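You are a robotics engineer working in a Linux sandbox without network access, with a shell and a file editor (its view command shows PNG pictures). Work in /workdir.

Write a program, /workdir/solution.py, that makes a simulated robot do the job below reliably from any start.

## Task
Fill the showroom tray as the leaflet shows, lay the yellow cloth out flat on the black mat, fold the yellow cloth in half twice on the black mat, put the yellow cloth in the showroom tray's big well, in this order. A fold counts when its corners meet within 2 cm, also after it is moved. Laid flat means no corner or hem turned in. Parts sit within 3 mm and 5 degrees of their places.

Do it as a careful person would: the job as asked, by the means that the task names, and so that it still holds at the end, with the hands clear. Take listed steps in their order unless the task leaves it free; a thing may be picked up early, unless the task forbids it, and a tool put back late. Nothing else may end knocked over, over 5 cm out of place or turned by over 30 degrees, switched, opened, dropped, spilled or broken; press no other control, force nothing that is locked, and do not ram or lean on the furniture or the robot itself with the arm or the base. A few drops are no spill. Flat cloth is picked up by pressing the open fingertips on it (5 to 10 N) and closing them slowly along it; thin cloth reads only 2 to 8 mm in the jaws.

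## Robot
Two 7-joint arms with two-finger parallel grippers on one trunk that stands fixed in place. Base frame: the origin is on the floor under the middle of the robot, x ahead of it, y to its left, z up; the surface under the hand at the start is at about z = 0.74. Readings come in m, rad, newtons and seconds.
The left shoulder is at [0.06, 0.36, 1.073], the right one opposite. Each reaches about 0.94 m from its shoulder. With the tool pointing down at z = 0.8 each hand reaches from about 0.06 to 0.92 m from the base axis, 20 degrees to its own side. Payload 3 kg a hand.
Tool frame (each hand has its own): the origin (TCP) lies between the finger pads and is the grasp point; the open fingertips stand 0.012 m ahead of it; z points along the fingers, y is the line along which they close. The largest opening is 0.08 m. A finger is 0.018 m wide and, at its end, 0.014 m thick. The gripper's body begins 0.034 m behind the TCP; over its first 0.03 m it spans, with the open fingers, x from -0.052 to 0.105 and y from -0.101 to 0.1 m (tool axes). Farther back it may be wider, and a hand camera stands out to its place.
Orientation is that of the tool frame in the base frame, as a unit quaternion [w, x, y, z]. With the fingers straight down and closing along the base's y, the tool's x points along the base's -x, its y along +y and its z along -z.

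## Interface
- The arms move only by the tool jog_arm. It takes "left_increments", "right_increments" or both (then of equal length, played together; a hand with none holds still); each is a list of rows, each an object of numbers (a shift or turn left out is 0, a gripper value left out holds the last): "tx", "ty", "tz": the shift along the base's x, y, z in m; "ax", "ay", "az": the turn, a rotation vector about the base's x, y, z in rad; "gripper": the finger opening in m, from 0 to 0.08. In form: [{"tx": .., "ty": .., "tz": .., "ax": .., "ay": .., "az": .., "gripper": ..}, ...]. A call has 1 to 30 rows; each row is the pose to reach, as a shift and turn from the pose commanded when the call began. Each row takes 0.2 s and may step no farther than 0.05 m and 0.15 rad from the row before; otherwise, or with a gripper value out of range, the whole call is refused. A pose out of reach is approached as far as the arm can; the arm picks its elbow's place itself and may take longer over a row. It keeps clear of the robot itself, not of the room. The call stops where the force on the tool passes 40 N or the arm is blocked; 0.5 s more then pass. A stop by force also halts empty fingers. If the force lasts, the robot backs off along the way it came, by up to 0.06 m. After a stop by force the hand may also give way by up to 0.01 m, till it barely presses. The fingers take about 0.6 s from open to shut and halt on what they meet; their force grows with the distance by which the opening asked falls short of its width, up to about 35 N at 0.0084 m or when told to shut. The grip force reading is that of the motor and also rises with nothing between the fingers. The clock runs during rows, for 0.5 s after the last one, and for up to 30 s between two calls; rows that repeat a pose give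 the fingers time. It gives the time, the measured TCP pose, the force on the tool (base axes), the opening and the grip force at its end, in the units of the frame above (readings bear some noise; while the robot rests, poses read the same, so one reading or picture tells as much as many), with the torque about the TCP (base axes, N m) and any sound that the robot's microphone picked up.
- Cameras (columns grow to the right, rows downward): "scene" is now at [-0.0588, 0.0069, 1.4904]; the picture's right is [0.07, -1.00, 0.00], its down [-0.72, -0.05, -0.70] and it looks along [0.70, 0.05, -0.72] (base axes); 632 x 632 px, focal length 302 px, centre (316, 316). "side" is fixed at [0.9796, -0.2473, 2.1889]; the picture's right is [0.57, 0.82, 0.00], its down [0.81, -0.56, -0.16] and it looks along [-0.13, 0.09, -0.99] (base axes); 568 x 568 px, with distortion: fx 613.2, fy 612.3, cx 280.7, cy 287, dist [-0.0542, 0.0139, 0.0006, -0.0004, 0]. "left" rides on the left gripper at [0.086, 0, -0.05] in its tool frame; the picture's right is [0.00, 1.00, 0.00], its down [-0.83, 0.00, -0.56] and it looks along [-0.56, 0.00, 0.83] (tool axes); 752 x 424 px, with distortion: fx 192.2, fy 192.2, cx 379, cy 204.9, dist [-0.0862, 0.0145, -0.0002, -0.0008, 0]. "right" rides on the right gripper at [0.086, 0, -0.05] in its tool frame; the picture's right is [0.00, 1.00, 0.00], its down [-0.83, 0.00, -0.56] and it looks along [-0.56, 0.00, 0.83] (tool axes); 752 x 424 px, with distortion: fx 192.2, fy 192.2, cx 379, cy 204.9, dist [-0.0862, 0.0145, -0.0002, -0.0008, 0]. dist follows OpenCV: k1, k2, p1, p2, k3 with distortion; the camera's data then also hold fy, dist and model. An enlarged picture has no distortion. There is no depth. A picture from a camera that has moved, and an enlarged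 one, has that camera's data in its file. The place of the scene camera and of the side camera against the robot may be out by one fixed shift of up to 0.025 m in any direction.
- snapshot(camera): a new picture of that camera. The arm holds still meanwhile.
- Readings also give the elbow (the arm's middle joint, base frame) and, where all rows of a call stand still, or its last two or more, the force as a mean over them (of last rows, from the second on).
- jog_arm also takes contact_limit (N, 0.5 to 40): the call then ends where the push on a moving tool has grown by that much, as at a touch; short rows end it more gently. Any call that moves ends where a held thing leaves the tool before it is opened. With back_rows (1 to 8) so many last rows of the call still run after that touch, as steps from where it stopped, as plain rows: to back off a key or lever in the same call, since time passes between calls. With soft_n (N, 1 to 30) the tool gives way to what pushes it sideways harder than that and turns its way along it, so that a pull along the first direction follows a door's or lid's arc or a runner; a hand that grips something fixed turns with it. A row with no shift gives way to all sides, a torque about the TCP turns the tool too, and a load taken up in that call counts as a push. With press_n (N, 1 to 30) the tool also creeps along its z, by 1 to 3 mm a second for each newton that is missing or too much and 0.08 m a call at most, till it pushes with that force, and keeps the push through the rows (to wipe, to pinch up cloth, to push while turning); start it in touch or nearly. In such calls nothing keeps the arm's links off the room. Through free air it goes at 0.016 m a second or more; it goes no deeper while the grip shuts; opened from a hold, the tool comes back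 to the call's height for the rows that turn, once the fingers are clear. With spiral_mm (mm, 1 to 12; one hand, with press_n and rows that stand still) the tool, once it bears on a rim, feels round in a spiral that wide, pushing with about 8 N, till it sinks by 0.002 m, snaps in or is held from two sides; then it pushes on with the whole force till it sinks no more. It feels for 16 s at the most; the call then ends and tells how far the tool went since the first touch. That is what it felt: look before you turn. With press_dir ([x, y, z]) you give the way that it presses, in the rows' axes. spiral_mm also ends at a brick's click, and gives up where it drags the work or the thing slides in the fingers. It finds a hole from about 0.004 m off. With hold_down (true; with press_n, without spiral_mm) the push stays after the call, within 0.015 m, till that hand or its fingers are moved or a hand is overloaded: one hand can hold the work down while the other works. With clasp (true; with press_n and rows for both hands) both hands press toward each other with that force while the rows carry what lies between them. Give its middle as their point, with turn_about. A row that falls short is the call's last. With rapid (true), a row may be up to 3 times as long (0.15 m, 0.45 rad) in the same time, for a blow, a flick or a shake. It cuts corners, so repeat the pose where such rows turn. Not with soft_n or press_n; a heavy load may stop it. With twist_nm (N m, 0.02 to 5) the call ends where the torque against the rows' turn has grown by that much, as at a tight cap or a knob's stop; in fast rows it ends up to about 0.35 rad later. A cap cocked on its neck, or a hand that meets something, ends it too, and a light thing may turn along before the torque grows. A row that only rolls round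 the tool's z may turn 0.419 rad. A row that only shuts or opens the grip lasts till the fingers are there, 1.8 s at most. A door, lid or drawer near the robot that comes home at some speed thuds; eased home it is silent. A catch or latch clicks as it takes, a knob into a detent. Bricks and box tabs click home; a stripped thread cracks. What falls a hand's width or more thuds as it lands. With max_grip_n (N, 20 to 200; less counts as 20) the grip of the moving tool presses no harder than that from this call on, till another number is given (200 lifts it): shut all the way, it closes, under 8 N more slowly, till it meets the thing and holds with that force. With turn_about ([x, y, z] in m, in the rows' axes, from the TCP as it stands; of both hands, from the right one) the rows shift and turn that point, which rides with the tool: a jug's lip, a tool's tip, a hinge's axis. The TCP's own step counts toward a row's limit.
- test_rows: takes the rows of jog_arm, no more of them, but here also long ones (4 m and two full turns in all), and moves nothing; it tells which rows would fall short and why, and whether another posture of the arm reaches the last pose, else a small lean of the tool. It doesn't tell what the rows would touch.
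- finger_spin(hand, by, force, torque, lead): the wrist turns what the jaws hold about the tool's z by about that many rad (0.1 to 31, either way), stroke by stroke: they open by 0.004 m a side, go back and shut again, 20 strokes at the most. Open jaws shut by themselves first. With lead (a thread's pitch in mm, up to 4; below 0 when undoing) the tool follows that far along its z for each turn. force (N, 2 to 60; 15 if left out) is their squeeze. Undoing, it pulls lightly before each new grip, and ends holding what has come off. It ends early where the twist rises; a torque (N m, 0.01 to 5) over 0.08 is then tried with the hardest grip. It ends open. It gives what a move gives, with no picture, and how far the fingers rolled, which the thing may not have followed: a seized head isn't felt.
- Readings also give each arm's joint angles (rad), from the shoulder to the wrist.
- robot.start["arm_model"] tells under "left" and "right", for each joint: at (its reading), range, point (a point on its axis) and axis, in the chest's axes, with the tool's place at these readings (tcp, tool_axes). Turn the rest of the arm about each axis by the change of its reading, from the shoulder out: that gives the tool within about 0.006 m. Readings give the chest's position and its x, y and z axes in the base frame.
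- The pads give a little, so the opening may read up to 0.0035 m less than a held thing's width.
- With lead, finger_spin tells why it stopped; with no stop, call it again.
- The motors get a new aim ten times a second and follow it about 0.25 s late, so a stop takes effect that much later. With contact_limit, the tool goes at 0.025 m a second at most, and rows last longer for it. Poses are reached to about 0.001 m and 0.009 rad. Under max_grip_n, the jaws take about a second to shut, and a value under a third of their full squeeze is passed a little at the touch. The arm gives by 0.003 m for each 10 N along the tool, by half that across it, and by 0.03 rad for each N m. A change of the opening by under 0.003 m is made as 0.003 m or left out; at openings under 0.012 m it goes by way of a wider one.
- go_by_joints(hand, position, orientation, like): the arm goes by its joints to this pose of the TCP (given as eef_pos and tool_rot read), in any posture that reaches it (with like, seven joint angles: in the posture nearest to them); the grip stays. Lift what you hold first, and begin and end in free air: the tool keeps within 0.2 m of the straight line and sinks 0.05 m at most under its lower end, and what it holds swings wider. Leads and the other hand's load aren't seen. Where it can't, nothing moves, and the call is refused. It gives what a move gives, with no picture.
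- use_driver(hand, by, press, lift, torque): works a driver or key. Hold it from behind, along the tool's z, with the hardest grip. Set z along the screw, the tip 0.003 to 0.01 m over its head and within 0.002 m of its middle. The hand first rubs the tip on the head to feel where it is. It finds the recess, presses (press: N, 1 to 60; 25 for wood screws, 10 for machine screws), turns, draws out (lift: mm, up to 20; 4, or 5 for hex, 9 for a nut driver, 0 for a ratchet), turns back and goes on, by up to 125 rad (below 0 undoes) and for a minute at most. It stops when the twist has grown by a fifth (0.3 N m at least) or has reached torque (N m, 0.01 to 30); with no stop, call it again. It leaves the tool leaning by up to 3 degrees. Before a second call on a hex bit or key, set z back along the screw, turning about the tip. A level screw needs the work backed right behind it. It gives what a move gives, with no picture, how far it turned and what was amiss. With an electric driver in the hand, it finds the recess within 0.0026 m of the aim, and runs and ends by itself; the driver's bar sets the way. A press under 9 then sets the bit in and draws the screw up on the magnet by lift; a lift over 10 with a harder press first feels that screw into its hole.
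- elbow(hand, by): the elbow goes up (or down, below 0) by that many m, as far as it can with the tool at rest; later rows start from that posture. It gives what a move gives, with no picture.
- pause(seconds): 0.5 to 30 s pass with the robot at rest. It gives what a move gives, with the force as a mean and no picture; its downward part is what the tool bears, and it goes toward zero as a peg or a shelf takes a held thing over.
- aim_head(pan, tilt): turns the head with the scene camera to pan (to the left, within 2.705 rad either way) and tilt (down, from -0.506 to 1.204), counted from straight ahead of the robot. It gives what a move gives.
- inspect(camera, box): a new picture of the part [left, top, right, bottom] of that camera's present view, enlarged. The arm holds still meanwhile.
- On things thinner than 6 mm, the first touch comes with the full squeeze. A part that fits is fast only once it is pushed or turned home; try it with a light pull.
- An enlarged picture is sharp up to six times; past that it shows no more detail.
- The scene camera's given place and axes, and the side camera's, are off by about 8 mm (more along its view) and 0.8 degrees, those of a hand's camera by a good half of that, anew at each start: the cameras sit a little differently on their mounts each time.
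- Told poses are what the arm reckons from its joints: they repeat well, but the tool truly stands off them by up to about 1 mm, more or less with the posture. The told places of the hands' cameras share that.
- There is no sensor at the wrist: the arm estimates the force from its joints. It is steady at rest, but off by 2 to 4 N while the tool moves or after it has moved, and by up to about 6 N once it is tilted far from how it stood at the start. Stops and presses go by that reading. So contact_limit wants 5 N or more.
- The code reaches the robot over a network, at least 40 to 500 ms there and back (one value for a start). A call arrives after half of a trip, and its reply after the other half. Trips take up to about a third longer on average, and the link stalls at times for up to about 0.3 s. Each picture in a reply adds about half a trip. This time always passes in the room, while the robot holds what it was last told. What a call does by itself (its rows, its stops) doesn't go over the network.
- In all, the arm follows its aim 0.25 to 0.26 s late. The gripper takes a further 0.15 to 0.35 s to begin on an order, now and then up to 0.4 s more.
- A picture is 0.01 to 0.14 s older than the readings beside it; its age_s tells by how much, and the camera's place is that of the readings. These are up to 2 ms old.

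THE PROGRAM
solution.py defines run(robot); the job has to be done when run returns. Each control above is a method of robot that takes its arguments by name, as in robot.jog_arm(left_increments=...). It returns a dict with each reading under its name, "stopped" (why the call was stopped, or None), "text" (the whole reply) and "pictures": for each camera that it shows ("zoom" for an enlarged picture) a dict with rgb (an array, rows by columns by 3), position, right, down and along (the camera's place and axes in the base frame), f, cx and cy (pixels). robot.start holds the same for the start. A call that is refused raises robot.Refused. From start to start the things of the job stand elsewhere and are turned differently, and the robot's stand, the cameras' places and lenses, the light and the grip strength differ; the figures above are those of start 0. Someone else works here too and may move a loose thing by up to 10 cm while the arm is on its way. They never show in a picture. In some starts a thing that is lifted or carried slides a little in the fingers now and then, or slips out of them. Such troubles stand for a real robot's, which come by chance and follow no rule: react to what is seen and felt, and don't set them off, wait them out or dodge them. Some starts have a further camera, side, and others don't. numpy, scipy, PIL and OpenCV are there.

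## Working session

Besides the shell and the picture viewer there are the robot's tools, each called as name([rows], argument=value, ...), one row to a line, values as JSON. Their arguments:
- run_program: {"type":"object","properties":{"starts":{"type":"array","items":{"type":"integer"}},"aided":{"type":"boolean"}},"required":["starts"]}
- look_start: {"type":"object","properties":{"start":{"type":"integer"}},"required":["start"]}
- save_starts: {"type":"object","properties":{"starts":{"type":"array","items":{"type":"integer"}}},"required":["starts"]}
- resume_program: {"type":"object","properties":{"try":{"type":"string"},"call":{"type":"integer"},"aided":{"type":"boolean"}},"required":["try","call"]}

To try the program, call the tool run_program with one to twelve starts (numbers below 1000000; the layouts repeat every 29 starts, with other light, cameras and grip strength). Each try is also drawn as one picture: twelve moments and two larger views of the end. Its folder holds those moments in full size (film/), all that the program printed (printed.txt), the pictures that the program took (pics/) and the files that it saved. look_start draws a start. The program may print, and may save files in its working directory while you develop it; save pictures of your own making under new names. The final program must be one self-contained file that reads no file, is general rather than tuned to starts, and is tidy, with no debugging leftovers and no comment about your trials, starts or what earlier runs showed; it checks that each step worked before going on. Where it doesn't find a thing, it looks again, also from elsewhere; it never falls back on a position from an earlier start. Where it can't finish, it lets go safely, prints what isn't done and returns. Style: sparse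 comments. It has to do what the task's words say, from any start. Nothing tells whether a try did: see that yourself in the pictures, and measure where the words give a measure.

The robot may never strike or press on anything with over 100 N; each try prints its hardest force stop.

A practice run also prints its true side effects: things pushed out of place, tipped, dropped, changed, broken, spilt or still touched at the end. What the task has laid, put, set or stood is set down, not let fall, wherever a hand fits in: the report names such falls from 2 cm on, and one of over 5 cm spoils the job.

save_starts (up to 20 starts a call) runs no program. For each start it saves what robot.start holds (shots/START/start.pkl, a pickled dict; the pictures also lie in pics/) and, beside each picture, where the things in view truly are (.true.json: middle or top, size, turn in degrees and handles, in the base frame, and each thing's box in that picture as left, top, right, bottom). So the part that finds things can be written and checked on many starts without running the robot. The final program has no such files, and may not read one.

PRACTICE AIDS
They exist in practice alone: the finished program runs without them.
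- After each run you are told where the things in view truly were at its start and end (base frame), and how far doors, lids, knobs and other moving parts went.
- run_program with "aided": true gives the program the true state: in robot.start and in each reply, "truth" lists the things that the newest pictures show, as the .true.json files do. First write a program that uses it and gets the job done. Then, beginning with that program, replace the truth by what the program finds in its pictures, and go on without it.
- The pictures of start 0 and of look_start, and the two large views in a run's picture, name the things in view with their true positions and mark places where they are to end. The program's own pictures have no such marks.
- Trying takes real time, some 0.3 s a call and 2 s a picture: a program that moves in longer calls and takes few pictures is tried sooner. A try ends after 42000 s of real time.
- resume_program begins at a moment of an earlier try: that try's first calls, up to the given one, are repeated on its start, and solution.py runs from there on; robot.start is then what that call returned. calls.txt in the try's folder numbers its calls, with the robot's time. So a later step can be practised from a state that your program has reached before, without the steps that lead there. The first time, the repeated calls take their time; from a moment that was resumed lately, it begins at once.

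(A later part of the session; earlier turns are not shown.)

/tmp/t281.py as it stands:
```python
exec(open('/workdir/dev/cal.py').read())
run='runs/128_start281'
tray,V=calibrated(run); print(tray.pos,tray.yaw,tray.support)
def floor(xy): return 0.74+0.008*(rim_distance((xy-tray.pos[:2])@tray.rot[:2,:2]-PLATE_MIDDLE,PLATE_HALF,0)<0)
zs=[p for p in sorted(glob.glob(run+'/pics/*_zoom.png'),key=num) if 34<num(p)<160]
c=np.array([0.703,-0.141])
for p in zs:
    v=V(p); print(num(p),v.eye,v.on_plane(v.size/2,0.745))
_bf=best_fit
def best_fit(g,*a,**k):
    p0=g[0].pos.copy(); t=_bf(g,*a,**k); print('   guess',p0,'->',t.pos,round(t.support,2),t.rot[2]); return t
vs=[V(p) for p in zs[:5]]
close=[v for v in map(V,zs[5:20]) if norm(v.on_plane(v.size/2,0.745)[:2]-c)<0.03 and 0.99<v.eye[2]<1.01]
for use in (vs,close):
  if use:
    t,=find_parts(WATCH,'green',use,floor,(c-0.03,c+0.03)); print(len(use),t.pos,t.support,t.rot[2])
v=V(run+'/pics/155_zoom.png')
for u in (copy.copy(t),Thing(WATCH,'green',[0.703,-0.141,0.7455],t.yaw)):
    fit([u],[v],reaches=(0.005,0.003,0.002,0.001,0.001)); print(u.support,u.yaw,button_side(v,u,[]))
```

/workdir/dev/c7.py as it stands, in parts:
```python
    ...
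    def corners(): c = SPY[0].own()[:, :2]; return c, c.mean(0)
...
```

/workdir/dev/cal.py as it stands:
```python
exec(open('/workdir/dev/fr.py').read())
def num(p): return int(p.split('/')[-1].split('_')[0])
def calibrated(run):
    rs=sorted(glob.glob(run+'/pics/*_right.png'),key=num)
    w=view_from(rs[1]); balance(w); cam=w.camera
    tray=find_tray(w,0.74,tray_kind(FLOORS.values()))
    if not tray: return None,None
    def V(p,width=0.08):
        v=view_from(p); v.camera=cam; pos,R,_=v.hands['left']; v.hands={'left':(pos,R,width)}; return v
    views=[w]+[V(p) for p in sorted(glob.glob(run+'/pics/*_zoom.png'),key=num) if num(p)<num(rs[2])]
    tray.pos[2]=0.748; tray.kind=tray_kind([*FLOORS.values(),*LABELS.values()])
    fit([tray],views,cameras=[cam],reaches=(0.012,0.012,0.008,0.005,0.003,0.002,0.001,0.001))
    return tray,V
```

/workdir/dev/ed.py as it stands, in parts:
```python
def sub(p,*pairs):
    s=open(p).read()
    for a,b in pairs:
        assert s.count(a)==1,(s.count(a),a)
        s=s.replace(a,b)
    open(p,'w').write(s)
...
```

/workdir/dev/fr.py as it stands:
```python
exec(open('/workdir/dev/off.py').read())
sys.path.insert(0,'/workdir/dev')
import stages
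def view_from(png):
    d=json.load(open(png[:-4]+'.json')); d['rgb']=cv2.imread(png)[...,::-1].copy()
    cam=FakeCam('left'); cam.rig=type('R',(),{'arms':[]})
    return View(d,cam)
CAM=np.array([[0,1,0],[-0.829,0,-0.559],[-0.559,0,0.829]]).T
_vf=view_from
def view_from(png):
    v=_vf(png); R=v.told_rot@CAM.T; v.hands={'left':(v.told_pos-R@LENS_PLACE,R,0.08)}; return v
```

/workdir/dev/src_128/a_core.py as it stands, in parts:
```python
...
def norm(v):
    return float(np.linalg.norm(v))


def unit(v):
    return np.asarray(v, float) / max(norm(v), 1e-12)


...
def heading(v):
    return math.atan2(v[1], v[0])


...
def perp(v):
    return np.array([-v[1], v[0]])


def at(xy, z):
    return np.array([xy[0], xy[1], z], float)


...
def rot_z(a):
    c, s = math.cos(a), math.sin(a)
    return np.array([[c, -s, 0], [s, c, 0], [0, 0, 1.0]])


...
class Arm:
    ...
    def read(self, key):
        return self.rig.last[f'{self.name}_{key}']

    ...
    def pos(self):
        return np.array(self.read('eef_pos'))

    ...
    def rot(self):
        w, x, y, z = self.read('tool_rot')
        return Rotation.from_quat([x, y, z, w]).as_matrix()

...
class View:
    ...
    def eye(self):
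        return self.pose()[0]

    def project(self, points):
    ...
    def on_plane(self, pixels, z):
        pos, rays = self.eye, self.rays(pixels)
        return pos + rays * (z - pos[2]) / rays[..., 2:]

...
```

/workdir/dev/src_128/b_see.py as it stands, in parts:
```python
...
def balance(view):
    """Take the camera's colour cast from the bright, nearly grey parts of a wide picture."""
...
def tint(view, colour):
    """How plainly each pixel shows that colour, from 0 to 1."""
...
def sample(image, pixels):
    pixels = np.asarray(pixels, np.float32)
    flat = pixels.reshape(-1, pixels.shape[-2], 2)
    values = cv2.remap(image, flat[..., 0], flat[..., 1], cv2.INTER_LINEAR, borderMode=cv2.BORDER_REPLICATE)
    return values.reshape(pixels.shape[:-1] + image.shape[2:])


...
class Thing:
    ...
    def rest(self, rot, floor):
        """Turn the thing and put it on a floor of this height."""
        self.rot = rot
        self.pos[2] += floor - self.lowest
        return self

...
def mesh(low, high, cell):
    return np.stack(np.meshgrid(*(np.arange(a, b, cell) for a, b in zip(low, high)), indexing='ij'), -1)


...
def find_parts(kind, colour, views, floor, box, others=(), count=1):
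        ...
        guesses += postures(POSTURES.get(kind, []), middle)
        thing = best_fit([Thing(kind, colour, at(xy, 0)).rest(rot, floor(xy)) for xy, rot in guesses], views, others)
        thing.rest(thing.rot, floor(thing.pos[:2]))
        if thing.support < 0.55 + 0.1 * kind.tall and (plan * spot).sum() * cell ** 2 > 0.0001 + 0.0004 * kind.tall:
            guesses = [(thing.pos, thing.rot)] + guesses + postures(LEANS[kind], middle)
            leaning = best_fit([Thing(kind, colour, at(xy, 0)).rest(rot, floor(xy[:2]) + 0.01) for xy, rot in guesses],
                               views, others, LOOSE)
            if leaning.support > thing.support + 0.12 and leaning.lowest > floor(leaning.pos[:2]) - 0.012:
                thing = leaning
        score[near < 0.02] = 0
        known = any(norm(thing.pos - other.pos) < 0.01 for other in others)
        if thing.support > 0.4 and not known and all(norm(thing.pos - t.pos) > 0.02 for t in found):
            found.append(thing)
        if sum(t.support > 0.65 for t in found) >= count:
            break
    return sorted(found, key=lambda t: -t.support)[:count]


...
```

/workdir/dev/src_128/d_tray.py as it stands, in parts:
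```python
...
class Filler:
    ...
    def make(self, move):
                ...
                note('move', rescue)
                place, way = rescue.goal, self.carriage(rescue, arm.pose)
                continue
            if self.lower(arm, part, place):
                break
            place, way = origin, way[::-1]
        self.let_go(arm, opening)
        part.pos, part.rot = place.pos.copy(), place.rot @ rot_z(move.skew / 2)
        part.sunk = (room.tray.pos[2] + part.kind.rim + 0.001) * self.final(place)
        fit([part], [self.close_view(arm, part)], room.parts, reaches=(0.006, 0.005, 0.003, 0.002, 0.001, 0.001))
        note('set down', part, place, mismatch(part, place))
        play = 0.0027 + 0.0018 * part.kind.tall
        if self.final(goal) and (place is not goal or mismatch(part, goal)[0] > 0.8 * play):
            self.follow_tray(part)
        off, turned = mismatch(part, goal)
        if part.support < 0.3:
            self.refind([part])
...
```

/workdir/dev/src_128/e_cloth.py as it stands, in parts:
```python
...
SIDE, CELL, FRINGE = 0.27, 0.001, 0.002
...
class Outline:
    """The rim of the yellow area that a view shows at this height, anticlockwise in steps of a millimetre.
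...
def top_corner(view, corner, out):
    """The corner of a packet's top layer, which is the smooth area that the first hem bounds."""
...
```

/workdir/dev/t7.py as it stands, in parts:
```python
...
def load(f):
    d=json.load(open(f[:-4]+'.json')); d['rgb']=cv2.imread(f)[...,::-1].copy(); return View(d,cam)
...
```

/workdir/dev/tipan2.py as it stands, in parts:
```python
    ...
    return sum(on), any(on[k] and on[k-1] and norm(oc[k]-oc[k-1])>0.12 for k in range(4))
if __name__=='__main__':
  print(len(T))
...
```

```bash
cd /workdir && python3 - <<'E'
import sys; sys.path.insert(0,'dev')
from ed import sub
sub('src/b_see.py',("""                thing = leaning
""","""                thing = leaning if leaning.fallen else leaning.rest(rot_z(leaning.yaw), floor(leaning.pos[:2]))
"""))
sub('src/d_tray.py',("""        part.sunk = (room.tray.pos[2]""","""        if 0.8 < part.rot[2, 2] < 0.999:
            part.rest(rot_z(part.yaw), room.floor(part.pos[:2]))
        part.sunk = (room.tray.pos[2]"""))
E
python3 /tmp/t281.py | tail -3
grep -l "max3d" /tmp/bash_jobs.*/*/stdout | head -20; ls dev/*.py | tr '\n' ' '
cat > dev/fin.py <<'E'
exec(open('/workdir/dev/cal.py').read())
def final_looks(run):
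    tray,V=calibrated(run)
    zs=sorted(glob.glob(run+'/pics/*_zoom.png'),key=num)
    out=[]
    for a,b in zip(zs[-9:-1],zs[-8:]):
        va,vb=V(a),V(b)
        if va.eye[2]>1.07 and abs(vb.eye[2]-0.925)<0.015 and norm(va.eye[:2]-tray.pos[:2])<0.15:
            cloth=Outline(va,0.752,tray.pos[:2])
            if cloth.found: out.append((f'{run[5:8]}/{run[14:]}/{num(b)}',cloth,vb,va))
    return out
if __name__=='__main__':
    from multiprocessing import Pool
    def one(run):
        T=[]
        for name,cloth,view,_ in final_looks(run):
            corner,out=at(cloth.corners[2],cloth.z),unit(cloth.corners[2]-cloth.corners[0])
            top=top_corner(view,corner,out)
            rim=cloth.points[np.linalg.norm(cloth.points-corner[:2],axis=1)<0.03]
            gap=max((way*((rim-top)@way).max() for way in map(along,heading(out)+np.linspace(-0.6,0.6,7))),key=norm)
            im=view.rgb[...,::-1].copy(); c=view.project(corner).astype(int)
            cv2.circle(im,tuple(view.project(at(top,cloth.z)).astype(int)),4,(255,0,0),-1); cv2.circle(im,tuple(c),3,(0,0,255),-1)
            im=cv2.getRectSubPix(im,(240,200),(float(c[0]+30),float(c[1]+70)))
            cv2.putText(im,f'{name} {1000*norm(gap):.0f}',(2,14),0,0.5,(255,255,255),1); T.append(im)
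        return T
    T=sum(Pool(4).map(one,sys.argv[2:]),[])
    while len(T)%8: T.append(0*T[0])
    cv2.imwrite(sys.argv[1],np.vstack([np.hstack(T[i:i+8]) for i in range(0,len(T),8)]))
E
python3 dev/fin.py /tmp/fin.png runs/128_* runs/127_* runs/126_* runs/122_*
```

```text
5 [ 0.7031 -0.1407  0.7455] 0.69732237 [0. 0. 1.]
0.7100734 1.7028595621916132 -1
0.7004486 1.703735353233897 -1
dev/addbase.py dev/addbase2.py dev/base.py dev/bases.py dev/bases_data.py dev/brief.py dev/c1.py dev/c10.py dev/c11.py dev/c12.py dev/c13.py dev/c14.py dev/c15.py dev/c16.py dev/c17.py dev/c18.py dev/c19.py dev/c2.py dev/c20.py dev/c3.py dev/c4.py dev/c5.py dev/c6.py dev/c7.py dev/c8.py dev/c9.py dev/cal.py dev/callat.py dev/chain.py dev/cl.py dev/cor.py dev/corner.py dev/crop.py dev/cu.py dev/cu2.py dev/cu3.py dev/d1.py dev/dbg.py dev/e1.py dev/e10.py dev/e11.py dev/e2.py dev/e3.py dev/e4.py dev/e5.py dev/e6.py dev/e7.py dev/e8.py dev/e9.py dev/ears.py dev/ears2.py dev/ears3.py dev/ed.py dev/el.py dev/ends.py dev/exp.py dev/far.py dev/final.py dev/flatfit.py dev/flatset.py dev/fr.py dev/gaps.py dev/grid.py dev/h0.py dev/h1.py dev/h2.py dev/h3.py dev/heaps.py dev/hooks.py dev/hp.py dev/ik.py dev/k1.py dev/k2.py dev/k3.py dev/k4.py dev/k5.py dev/lay.py dev/lc.py dev/lc2.py dev/lint.py dev/m_cloth.py dev/m_fall.py dev/m_tray.py dev/mont.py dev/off.py dev/own.py dev/pairs.py dev/pick.py dev/pk.py dev/pk2.py dev/ps.py dev/q.py dev/q2.py dev/reach.py dev/res.py dev/rr.py dev/rt.py dev/s.py dev/sheet.py dev/solution_122.py dev/solution_126.py dev/solution_127.py dev/solution_128.py dev/stag.py dev/stages.py dev/strip.py dev/summ.py dev/t1.py dev/t10.py dev/t11.py dev/t12.py dev/t13.py dev/t14.py dev/t15.py dev/t16.py dev/t17.py dev/t18.py dev/t19.py dev/t2.py dev/t20.py dev/t21.py dev/t22.py dev/t23.py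 dev/t3.py dev/t4.py dev/t5.py dev/t6.py dev/t7.py dev/t8.py dev/t9.py dev/tipan.py dev/tipan2.py dev/tipdata.py dev/tr.py dev/truth.py dev/u.py dev/u2.py dev/u3.py dev/u4.py dev/u5.py dev/u6.py dev/v.py dev/v1.py dev/vw.py dev/w.py dev/w2.py dev/w3.py dev/w_clamp.py dev/w_tow.py dev/x.py dev/y.py dev/z.py 
```

View /tmp/fin.png

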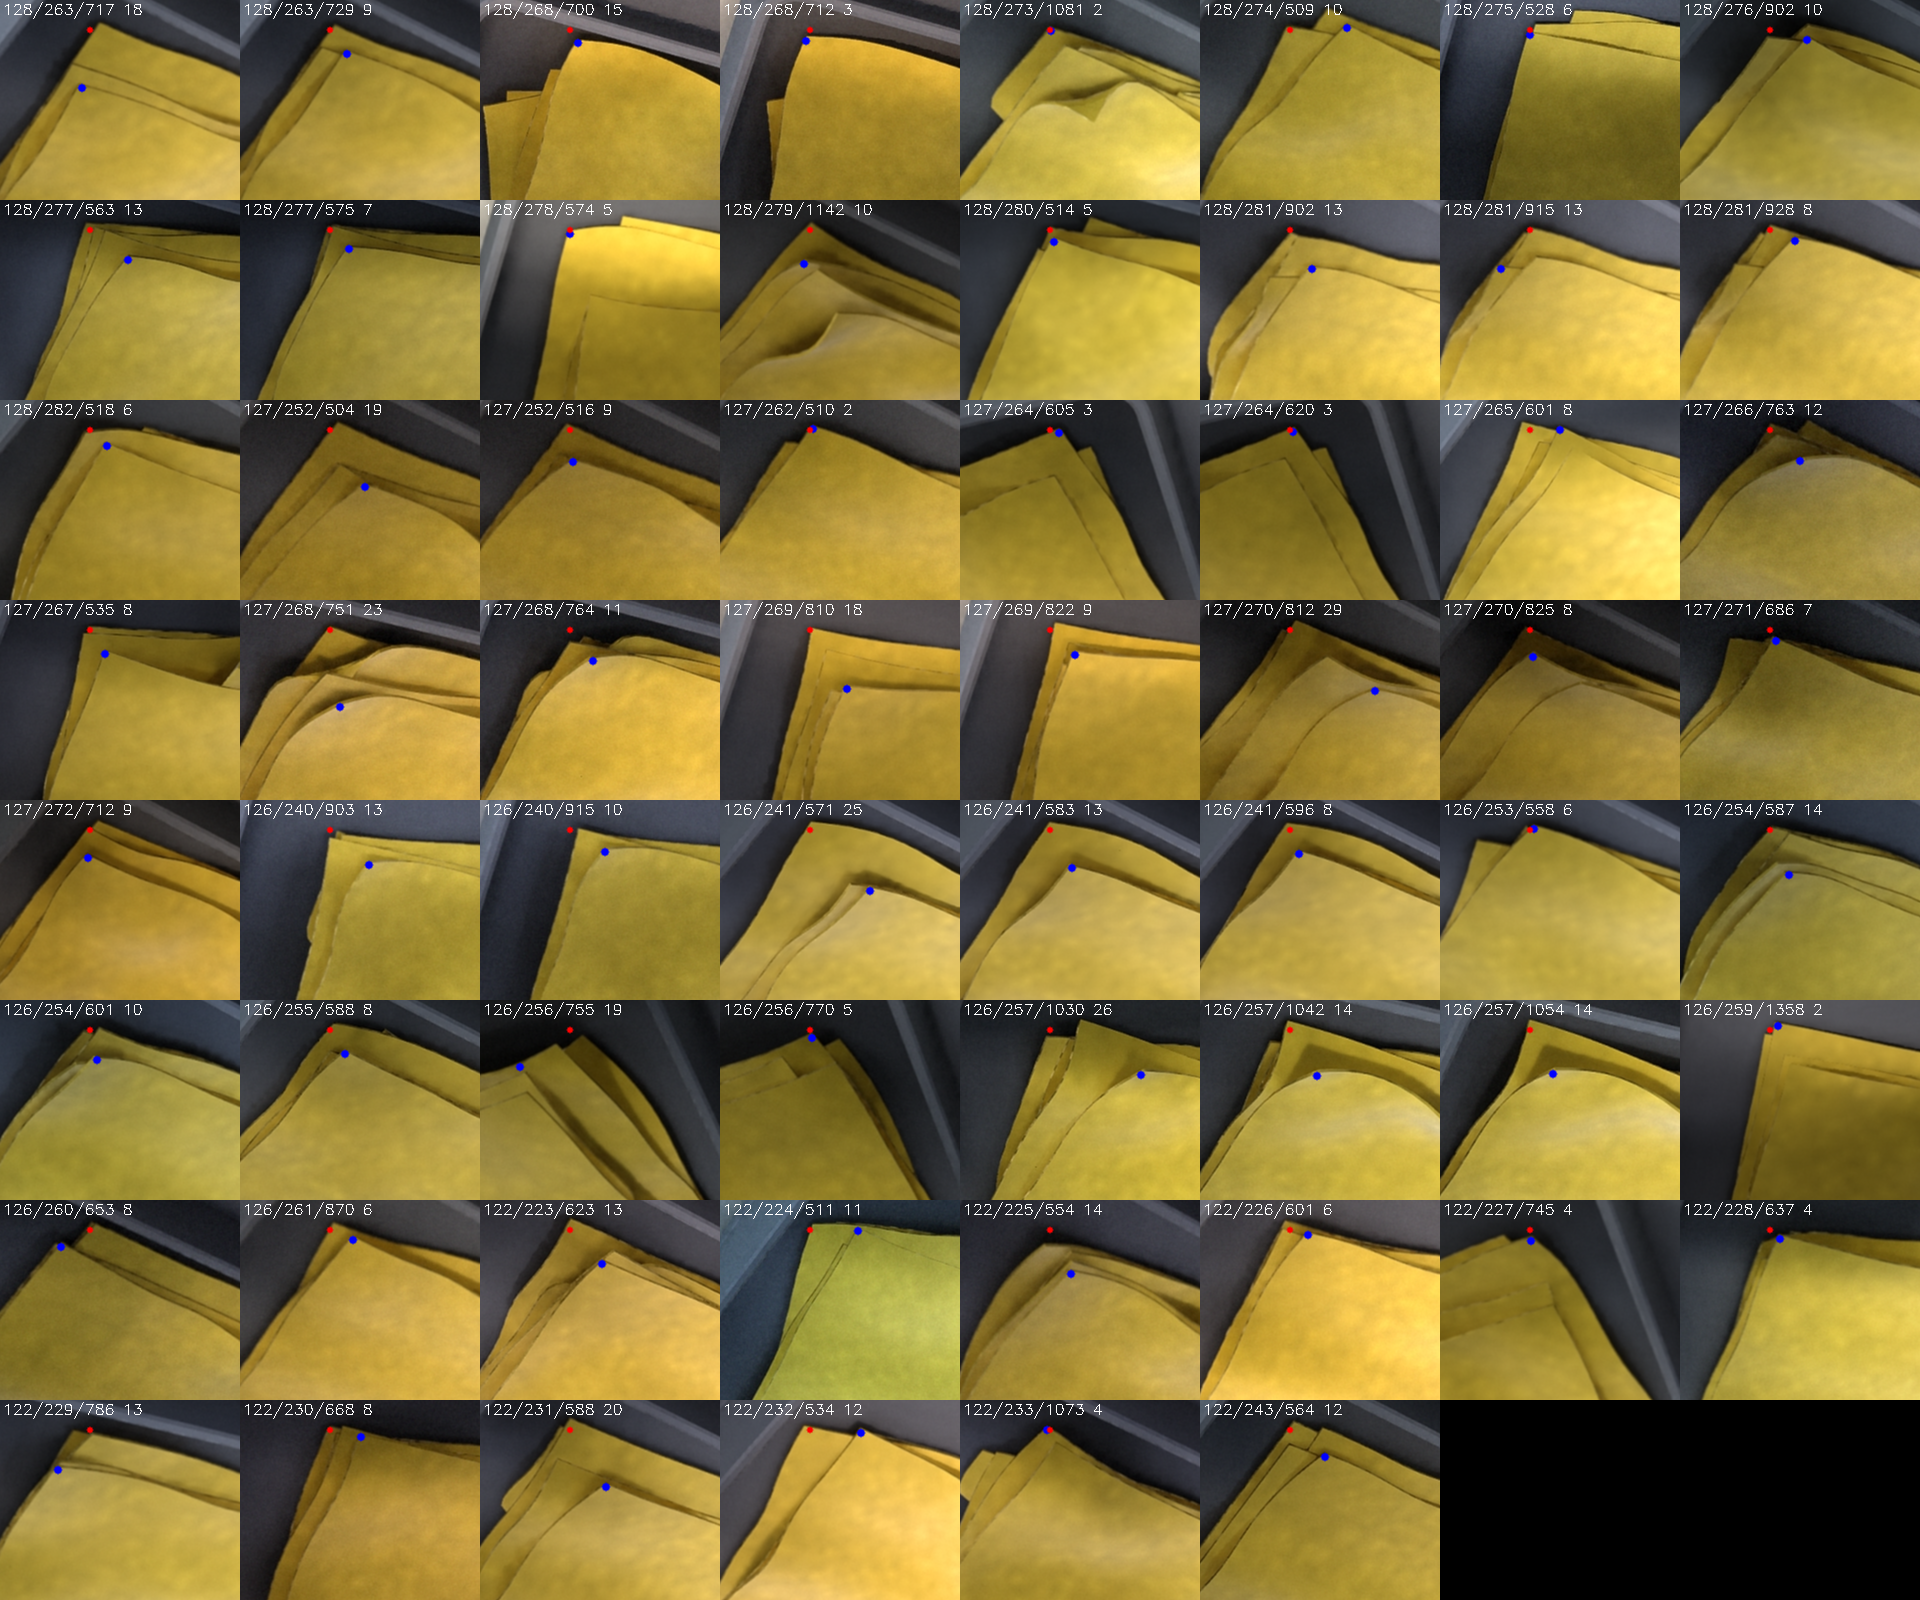

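```bash
cd /workdir && cat > /tmp/mkset.py <<'E'
__name__='x'
exec(open('/workdir/dev/fin.py').read())
S=[]
for run in sorted(glob.glob('runs/12[2678]_*'),reverse=True):
    tray,V=calibrated(run)
    zs=sorted(glob.glob(run+'/pics/*_zoom.png'),key=num)
    pos=[json.load(open(p[:-4]+'.json'))['position'] for p in zs]
    for i in range(60,len(zs)-1):
        if 1.07<pos[i][2]<1.12 and abs(pos[i+1][2]-0.92)<0.015 and num(zs[i+1])-num(zs[i])<5:
            va,vb=V(zs[i]),V(zs[i+1]); well=norm(va.eye[:2]-tray.pos[:2])<0.15
            if not well:
                l=view_from(sorted(glob.glob(run+'/pics/*_left.png'),key=num)[1]); balance(l); va.camera=vb.camera=l.camera
            cloth=Outline(va,0.752 if well else 0.744,va.on_plane(va.size/2,0.75)[:2])
            if not cloth.found or cloth.area>0.03: continue
            k=2*well
            corner,out=at(cloth.corners[k],cloth.z),unit(cloth.corners[k]-cloth.corners[k-2])
            grid = corner[:2] + mesh((-0.05, -0.04), (0.015, 0.04), CELL / 4) @ np.array([out, perp(out)])
            pixels = vb.project(np.dstack([grid, np.full(grid.shape[:2], corner[2])]))
            top=top_corner(vb,corner,out)
            S.append(dict(name=f'{run[5:8]}/{run[14:]}/{num(zs[i+1])}',well=well,rgb=sample(vb.rgb,pixels),yellow=sample(tint(vb,'yellow'),pixels)>0.5,
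                old=np.unravel_index(np.argmin(np.linalg.norm(grid-top,axis=-1)),grid.shape[:2])))
pickle.dump(S,open('/tmp/hems.pkl','wb')); print(len(S),sum(s['well'] for s in S))
E
python3 /tmp/mkset.py; cat > /tmp/hem0.py <<'E'
import pickle,cv2,numpy as np,math
from scipy import ndimage
S=pickle.load(open('/tmp/hems.pkl','rb'))
names=['128/273/1081','128/278/574','128/279/1142','127/264/605','126/259/1358','122/227/745','127/270/825','122/233/1073','127/271/686','126/257/1054']
def lines(light):
    gx,gy=(ndimage.gaussian_filter(light,1.2,order=o) for o in ((1,0),(0,1)))
    gx,gy=(g-ndimage.gaussian_filter(g,5) for g in (gx,gy))
    x,y=np.mgrid[-15:16,-15:16]; R=[]
    for a in np.arange(12)*math.pi/12:
        c,s=math.cos(a),math.sin(a); k=np.exp(-((x*c+y*s)/0.7)**2/2-((y*c-x*s)/6)**2/2)
        R.append(np.abs(cv2.filter2D(gx*c+gy*s,-1,k/k.sum())))
    return np.max(R,0)
T=[]
for n in names:
    s=next(s for s in S if s['name']==n); light=np.log(s['rgb'].sum(-1)+10.0)
    slope=ndimage.gaussian_gradient_magnitude(light,1.2); L=lines(light); ins=np.s_[:40,120:200]
    print(n,np.median(slope[ins]),np.median(L[ins]),np.percentile(L[ins],99))
    g=lambda a:np.repeat(np.clip(a*255,0,255).astype(np.uint8)[...,None],3,-1)
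    T.append(np.hstack([s['rgb'][...,::-1],g(slope/0.03),g(L/0.012)])[::-1])
cv2.imwrite('/tmp/hem0.png',np.vstack([np.hstack(T[i:i+2]) for i in range(0,10,2)]))
E
python3 /tmp/hem0.py
```

```text
134 66
128/273/1081 0.004668024317434604 0.002255635239500141 0.004531876290016292
128/278/574 0.004971583395713535 0.0026398375602316353 0.005973829341278767
128/279/1142 0.004707670407364884 0.0023506354985126333 0.01019524296073543
127/264/605 0.0047324528627784735 0.0022805747605708247 0.004923662513570664
126/259/1358 0.005102770328213785 0.002863829497215177 0.005864114558155501
122/227/745 0.0045878876243604545 0.0023236716907549613 0.014470764694972072
127/270/825 0.006017666234594055 0.0033781622742184497 0.006434188730317669
122/233/1073 0.00622816756481518 0.0024425235155755903 0.005146587699233841
127/271/686 0.006591270734106841 0.0036919969885382455 0.008926237845254205
126/257/1054 0.004636758312362949 0.002567851410733813 0.0052970365799074
```

View /tmp/hem0.png

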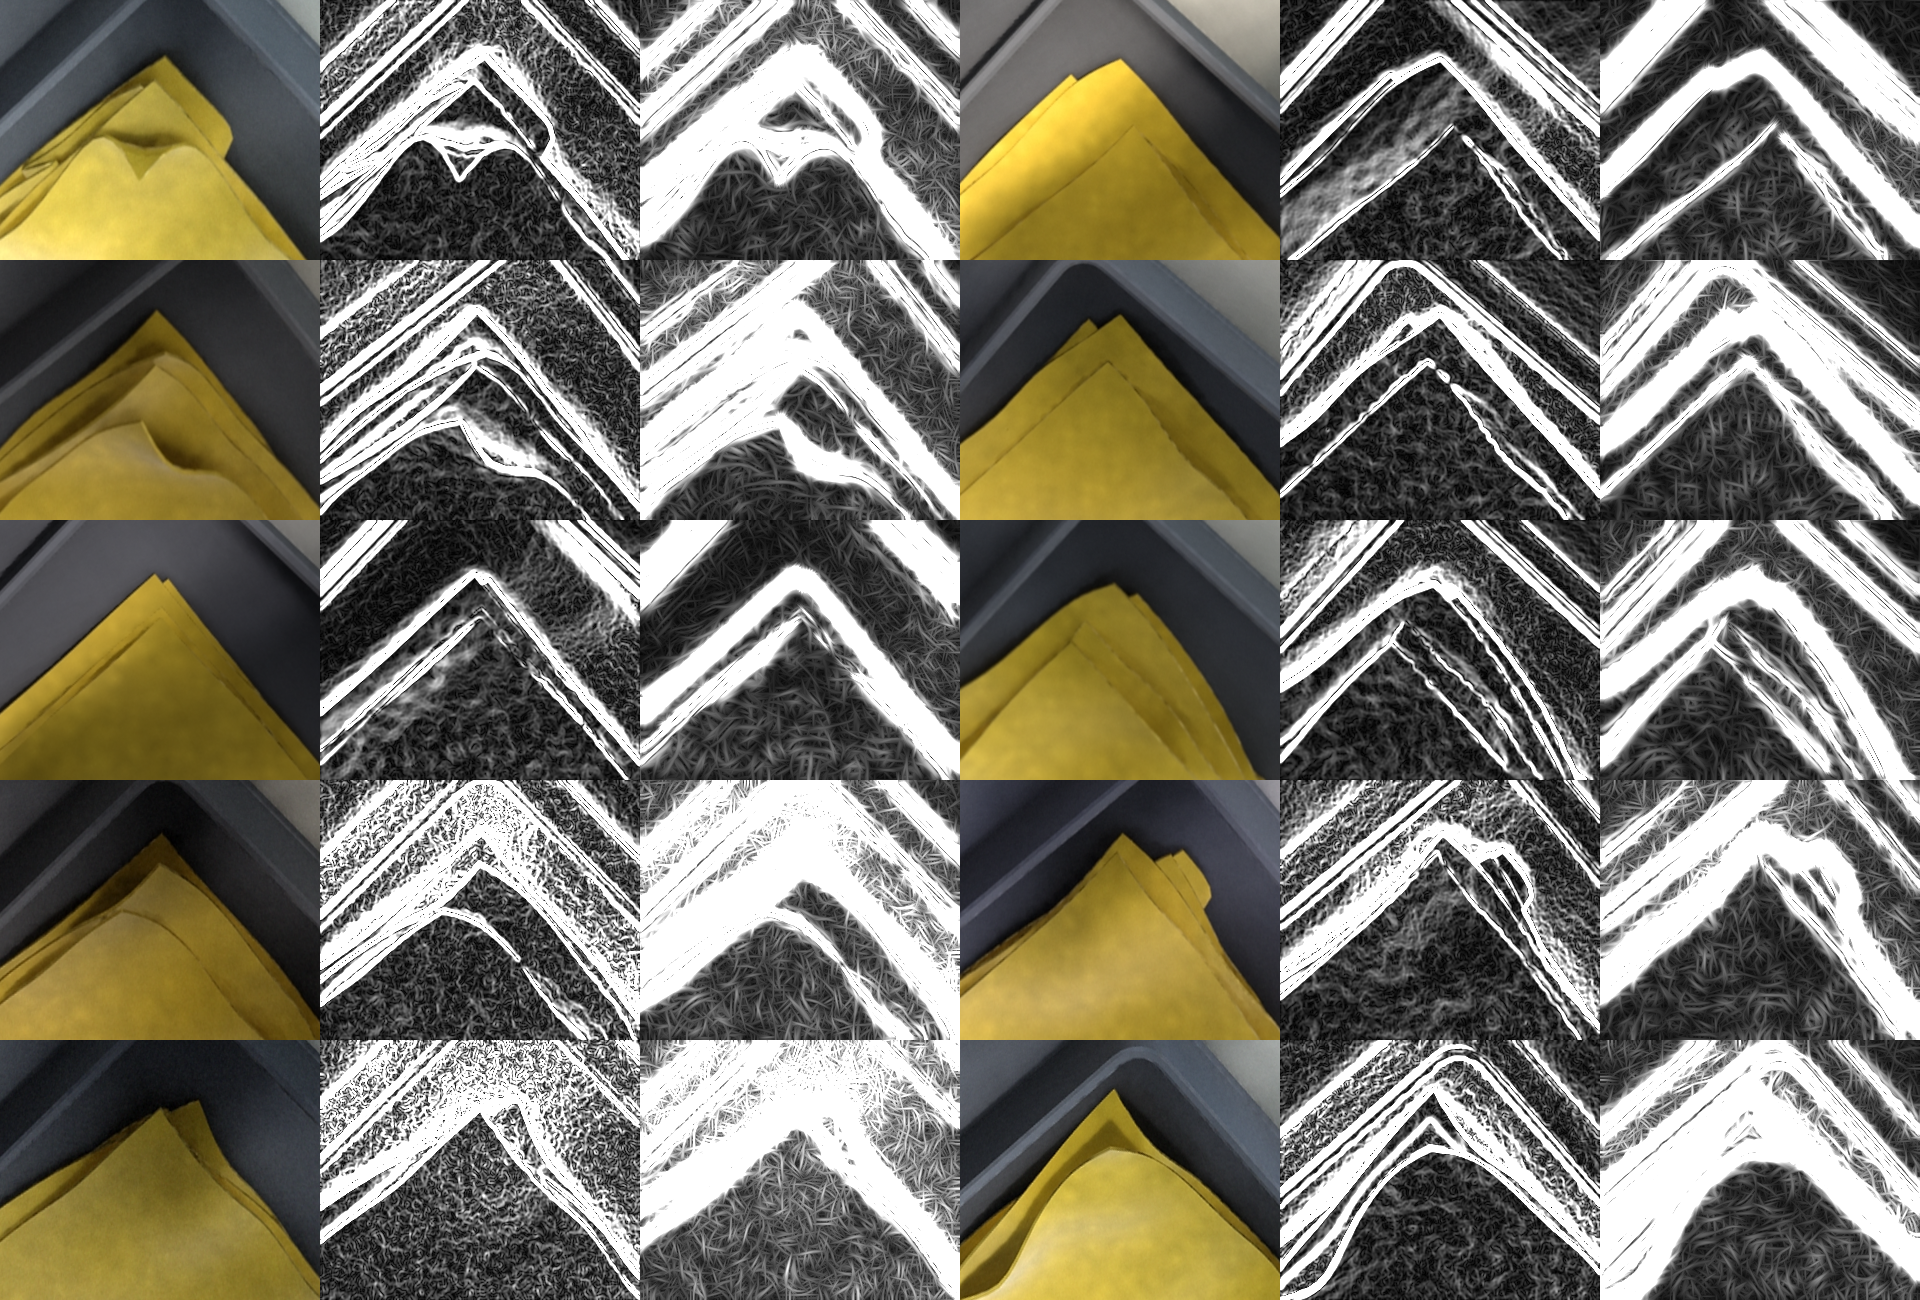

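```bash
cd /workdir && cat > /tmp/hem1.py <<'E'
import pickle,cv2,numpy as np,math
from scipy import ndimage
S=pickle.load(open('/tmp/hems.pkl','rb'))
T=[];D=[]
for s in S:
    slope=ndimage.gaussian_gradient_magnitude(np.log(s['rgb'].sum(-1)+10.0),1.2); inside=np.s_[:40,120:200]
    smooth=s['yellow']&(slope<0.012+2.5*np.median(slope[inside]))
    marks=ndimage.label(~smooth,np.ones((3,3)))[0]
    smooth|=np.bincount(marks.ravel())[marks]<25
    areas=ndimage.label(ndimage.distance_transform_edt(smooth)>10)[0]
    core=areas==1+np.bincount(areas[inside].ravel(),minlength=2)[1:].argmax()
    top=ndimage.binary_dilation(core,iterations=18,mask=ndimage.binary_opening(smooth,iterations=3))
    p=np.argwhere(top); new=p[np.argmax(p[:,0])] if len(p) else np.zeros(2,int)
    d=np.linalg.norm(new-s['old'])/4; D.append((new[0]-s['old'][0])/4)
    if d>1.5:
        im=s['rgb'][...,::-1].copy(); cv2.circle(im,(int(s['old'][1]),int(s['old'][0])),5,(255,0,0),-1); cv2.circle(im,(int(new[1]),int(new[0])),5,(0,0,255),-1)
        im=cv2.resize(im[::-1],None,fx=0.7,fy=0.7,interpolation=cv2.INTER_AREA); cv2.putText(im,s['name']+' w'*int(s['well']),(2,14),0,0.5,(255,255,255),1); T.append(im)
print(len(T),np.percentile(D,[10,25,50,75,90]))
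while len(T)%6: T.append(0*T[0])
cv2.imwrite('/tmp/hem1.jpg',np.vstack([np.hstack(T[i:i+6]) for i in range(0,len(T),6)]))
E
python3 /tmp/hem1.py
```

```text
17 [-3.1  0.   0.   0.   0. ]
```

View /tmp/hem1.jpg

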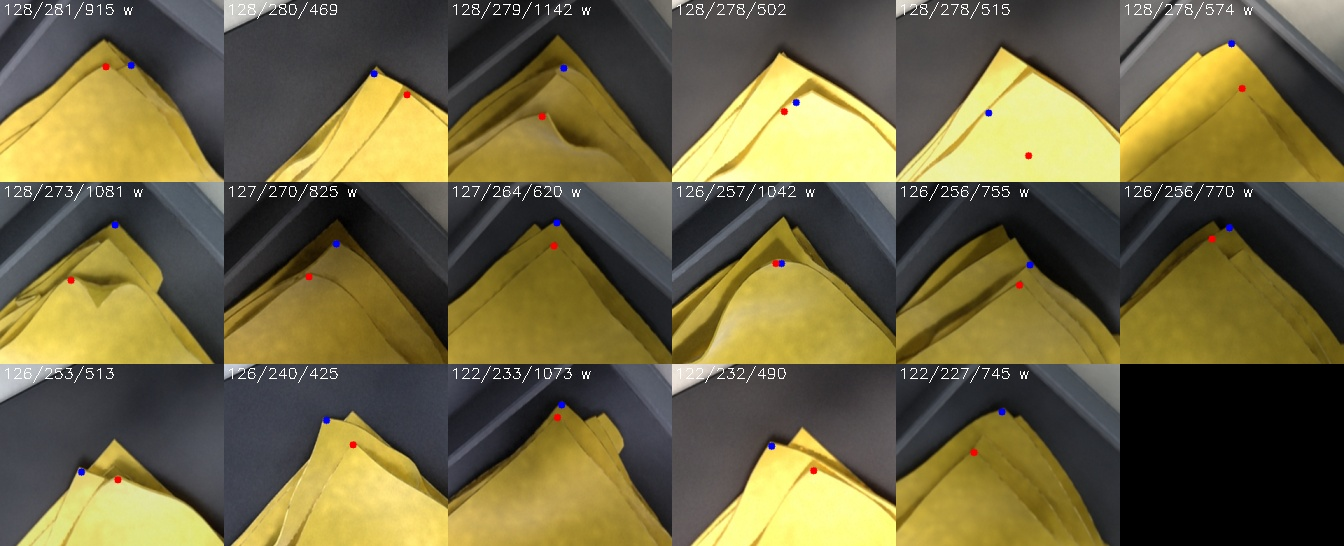

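```bash
cd /workdir && cat > /tmp/t278.py <<'E'
exec(open('/workdir/dev/cal.py').read())
run='runs/128_start278'
l=view_from(sorted(glob.glob(run+'/pics/*_left.png'),key=num)[1]); balance(l); print(l.camera.gain)
for n in (431,441,499,502,512,515,530):
    v=view_from(run+f'/pics/{n}_zoom.png'); v.camera=l.camera; y=tint(v,'yellow')
    m=ndimage.binary_erosion(ndimage.binary_fill_holes(y>0.15),iterations=6)
    print(n,np.percentile(v.rgb[m],[50,99],axis=0).ravel(),np.percentile(y[m],[0.1,1,10,50]))
E
python3 /tmp/t278.py; sed -i "s/smooth=s\['yellow'\]&(/smooth=(/" /tmp/hem1.py; python3 /tmp/hem1.py
```

```text
[0.9702 0.9982 1.0246]
431 [243. 201.  74. 253. 215.  90.] [1. 1. 1. 1.]
441 [225. 185.  61. 242. 201.  74.] [1. 1. 1. 1.]
499 [254.   219.    80.   255.   237.   110.55] [1. 1. 1. 1.]
502 [255. 255. 155. 255. 255. 190.] [0.1651 0.2572 0.4683 0.772 ]
512 [224. 184.  66. 233. 198.  80.] [1. 1. 1. 1.]
515 [239. 240. 146. 245. 242. 166.] [0.1535 0.2053 0.3168 0.4904]
530 [245. 246. 146. 249. 248. 166.] [0.4583 0.5108 0.6228 0.8196]
19 [-0.675  0.     0.     0.     0.   ]
```

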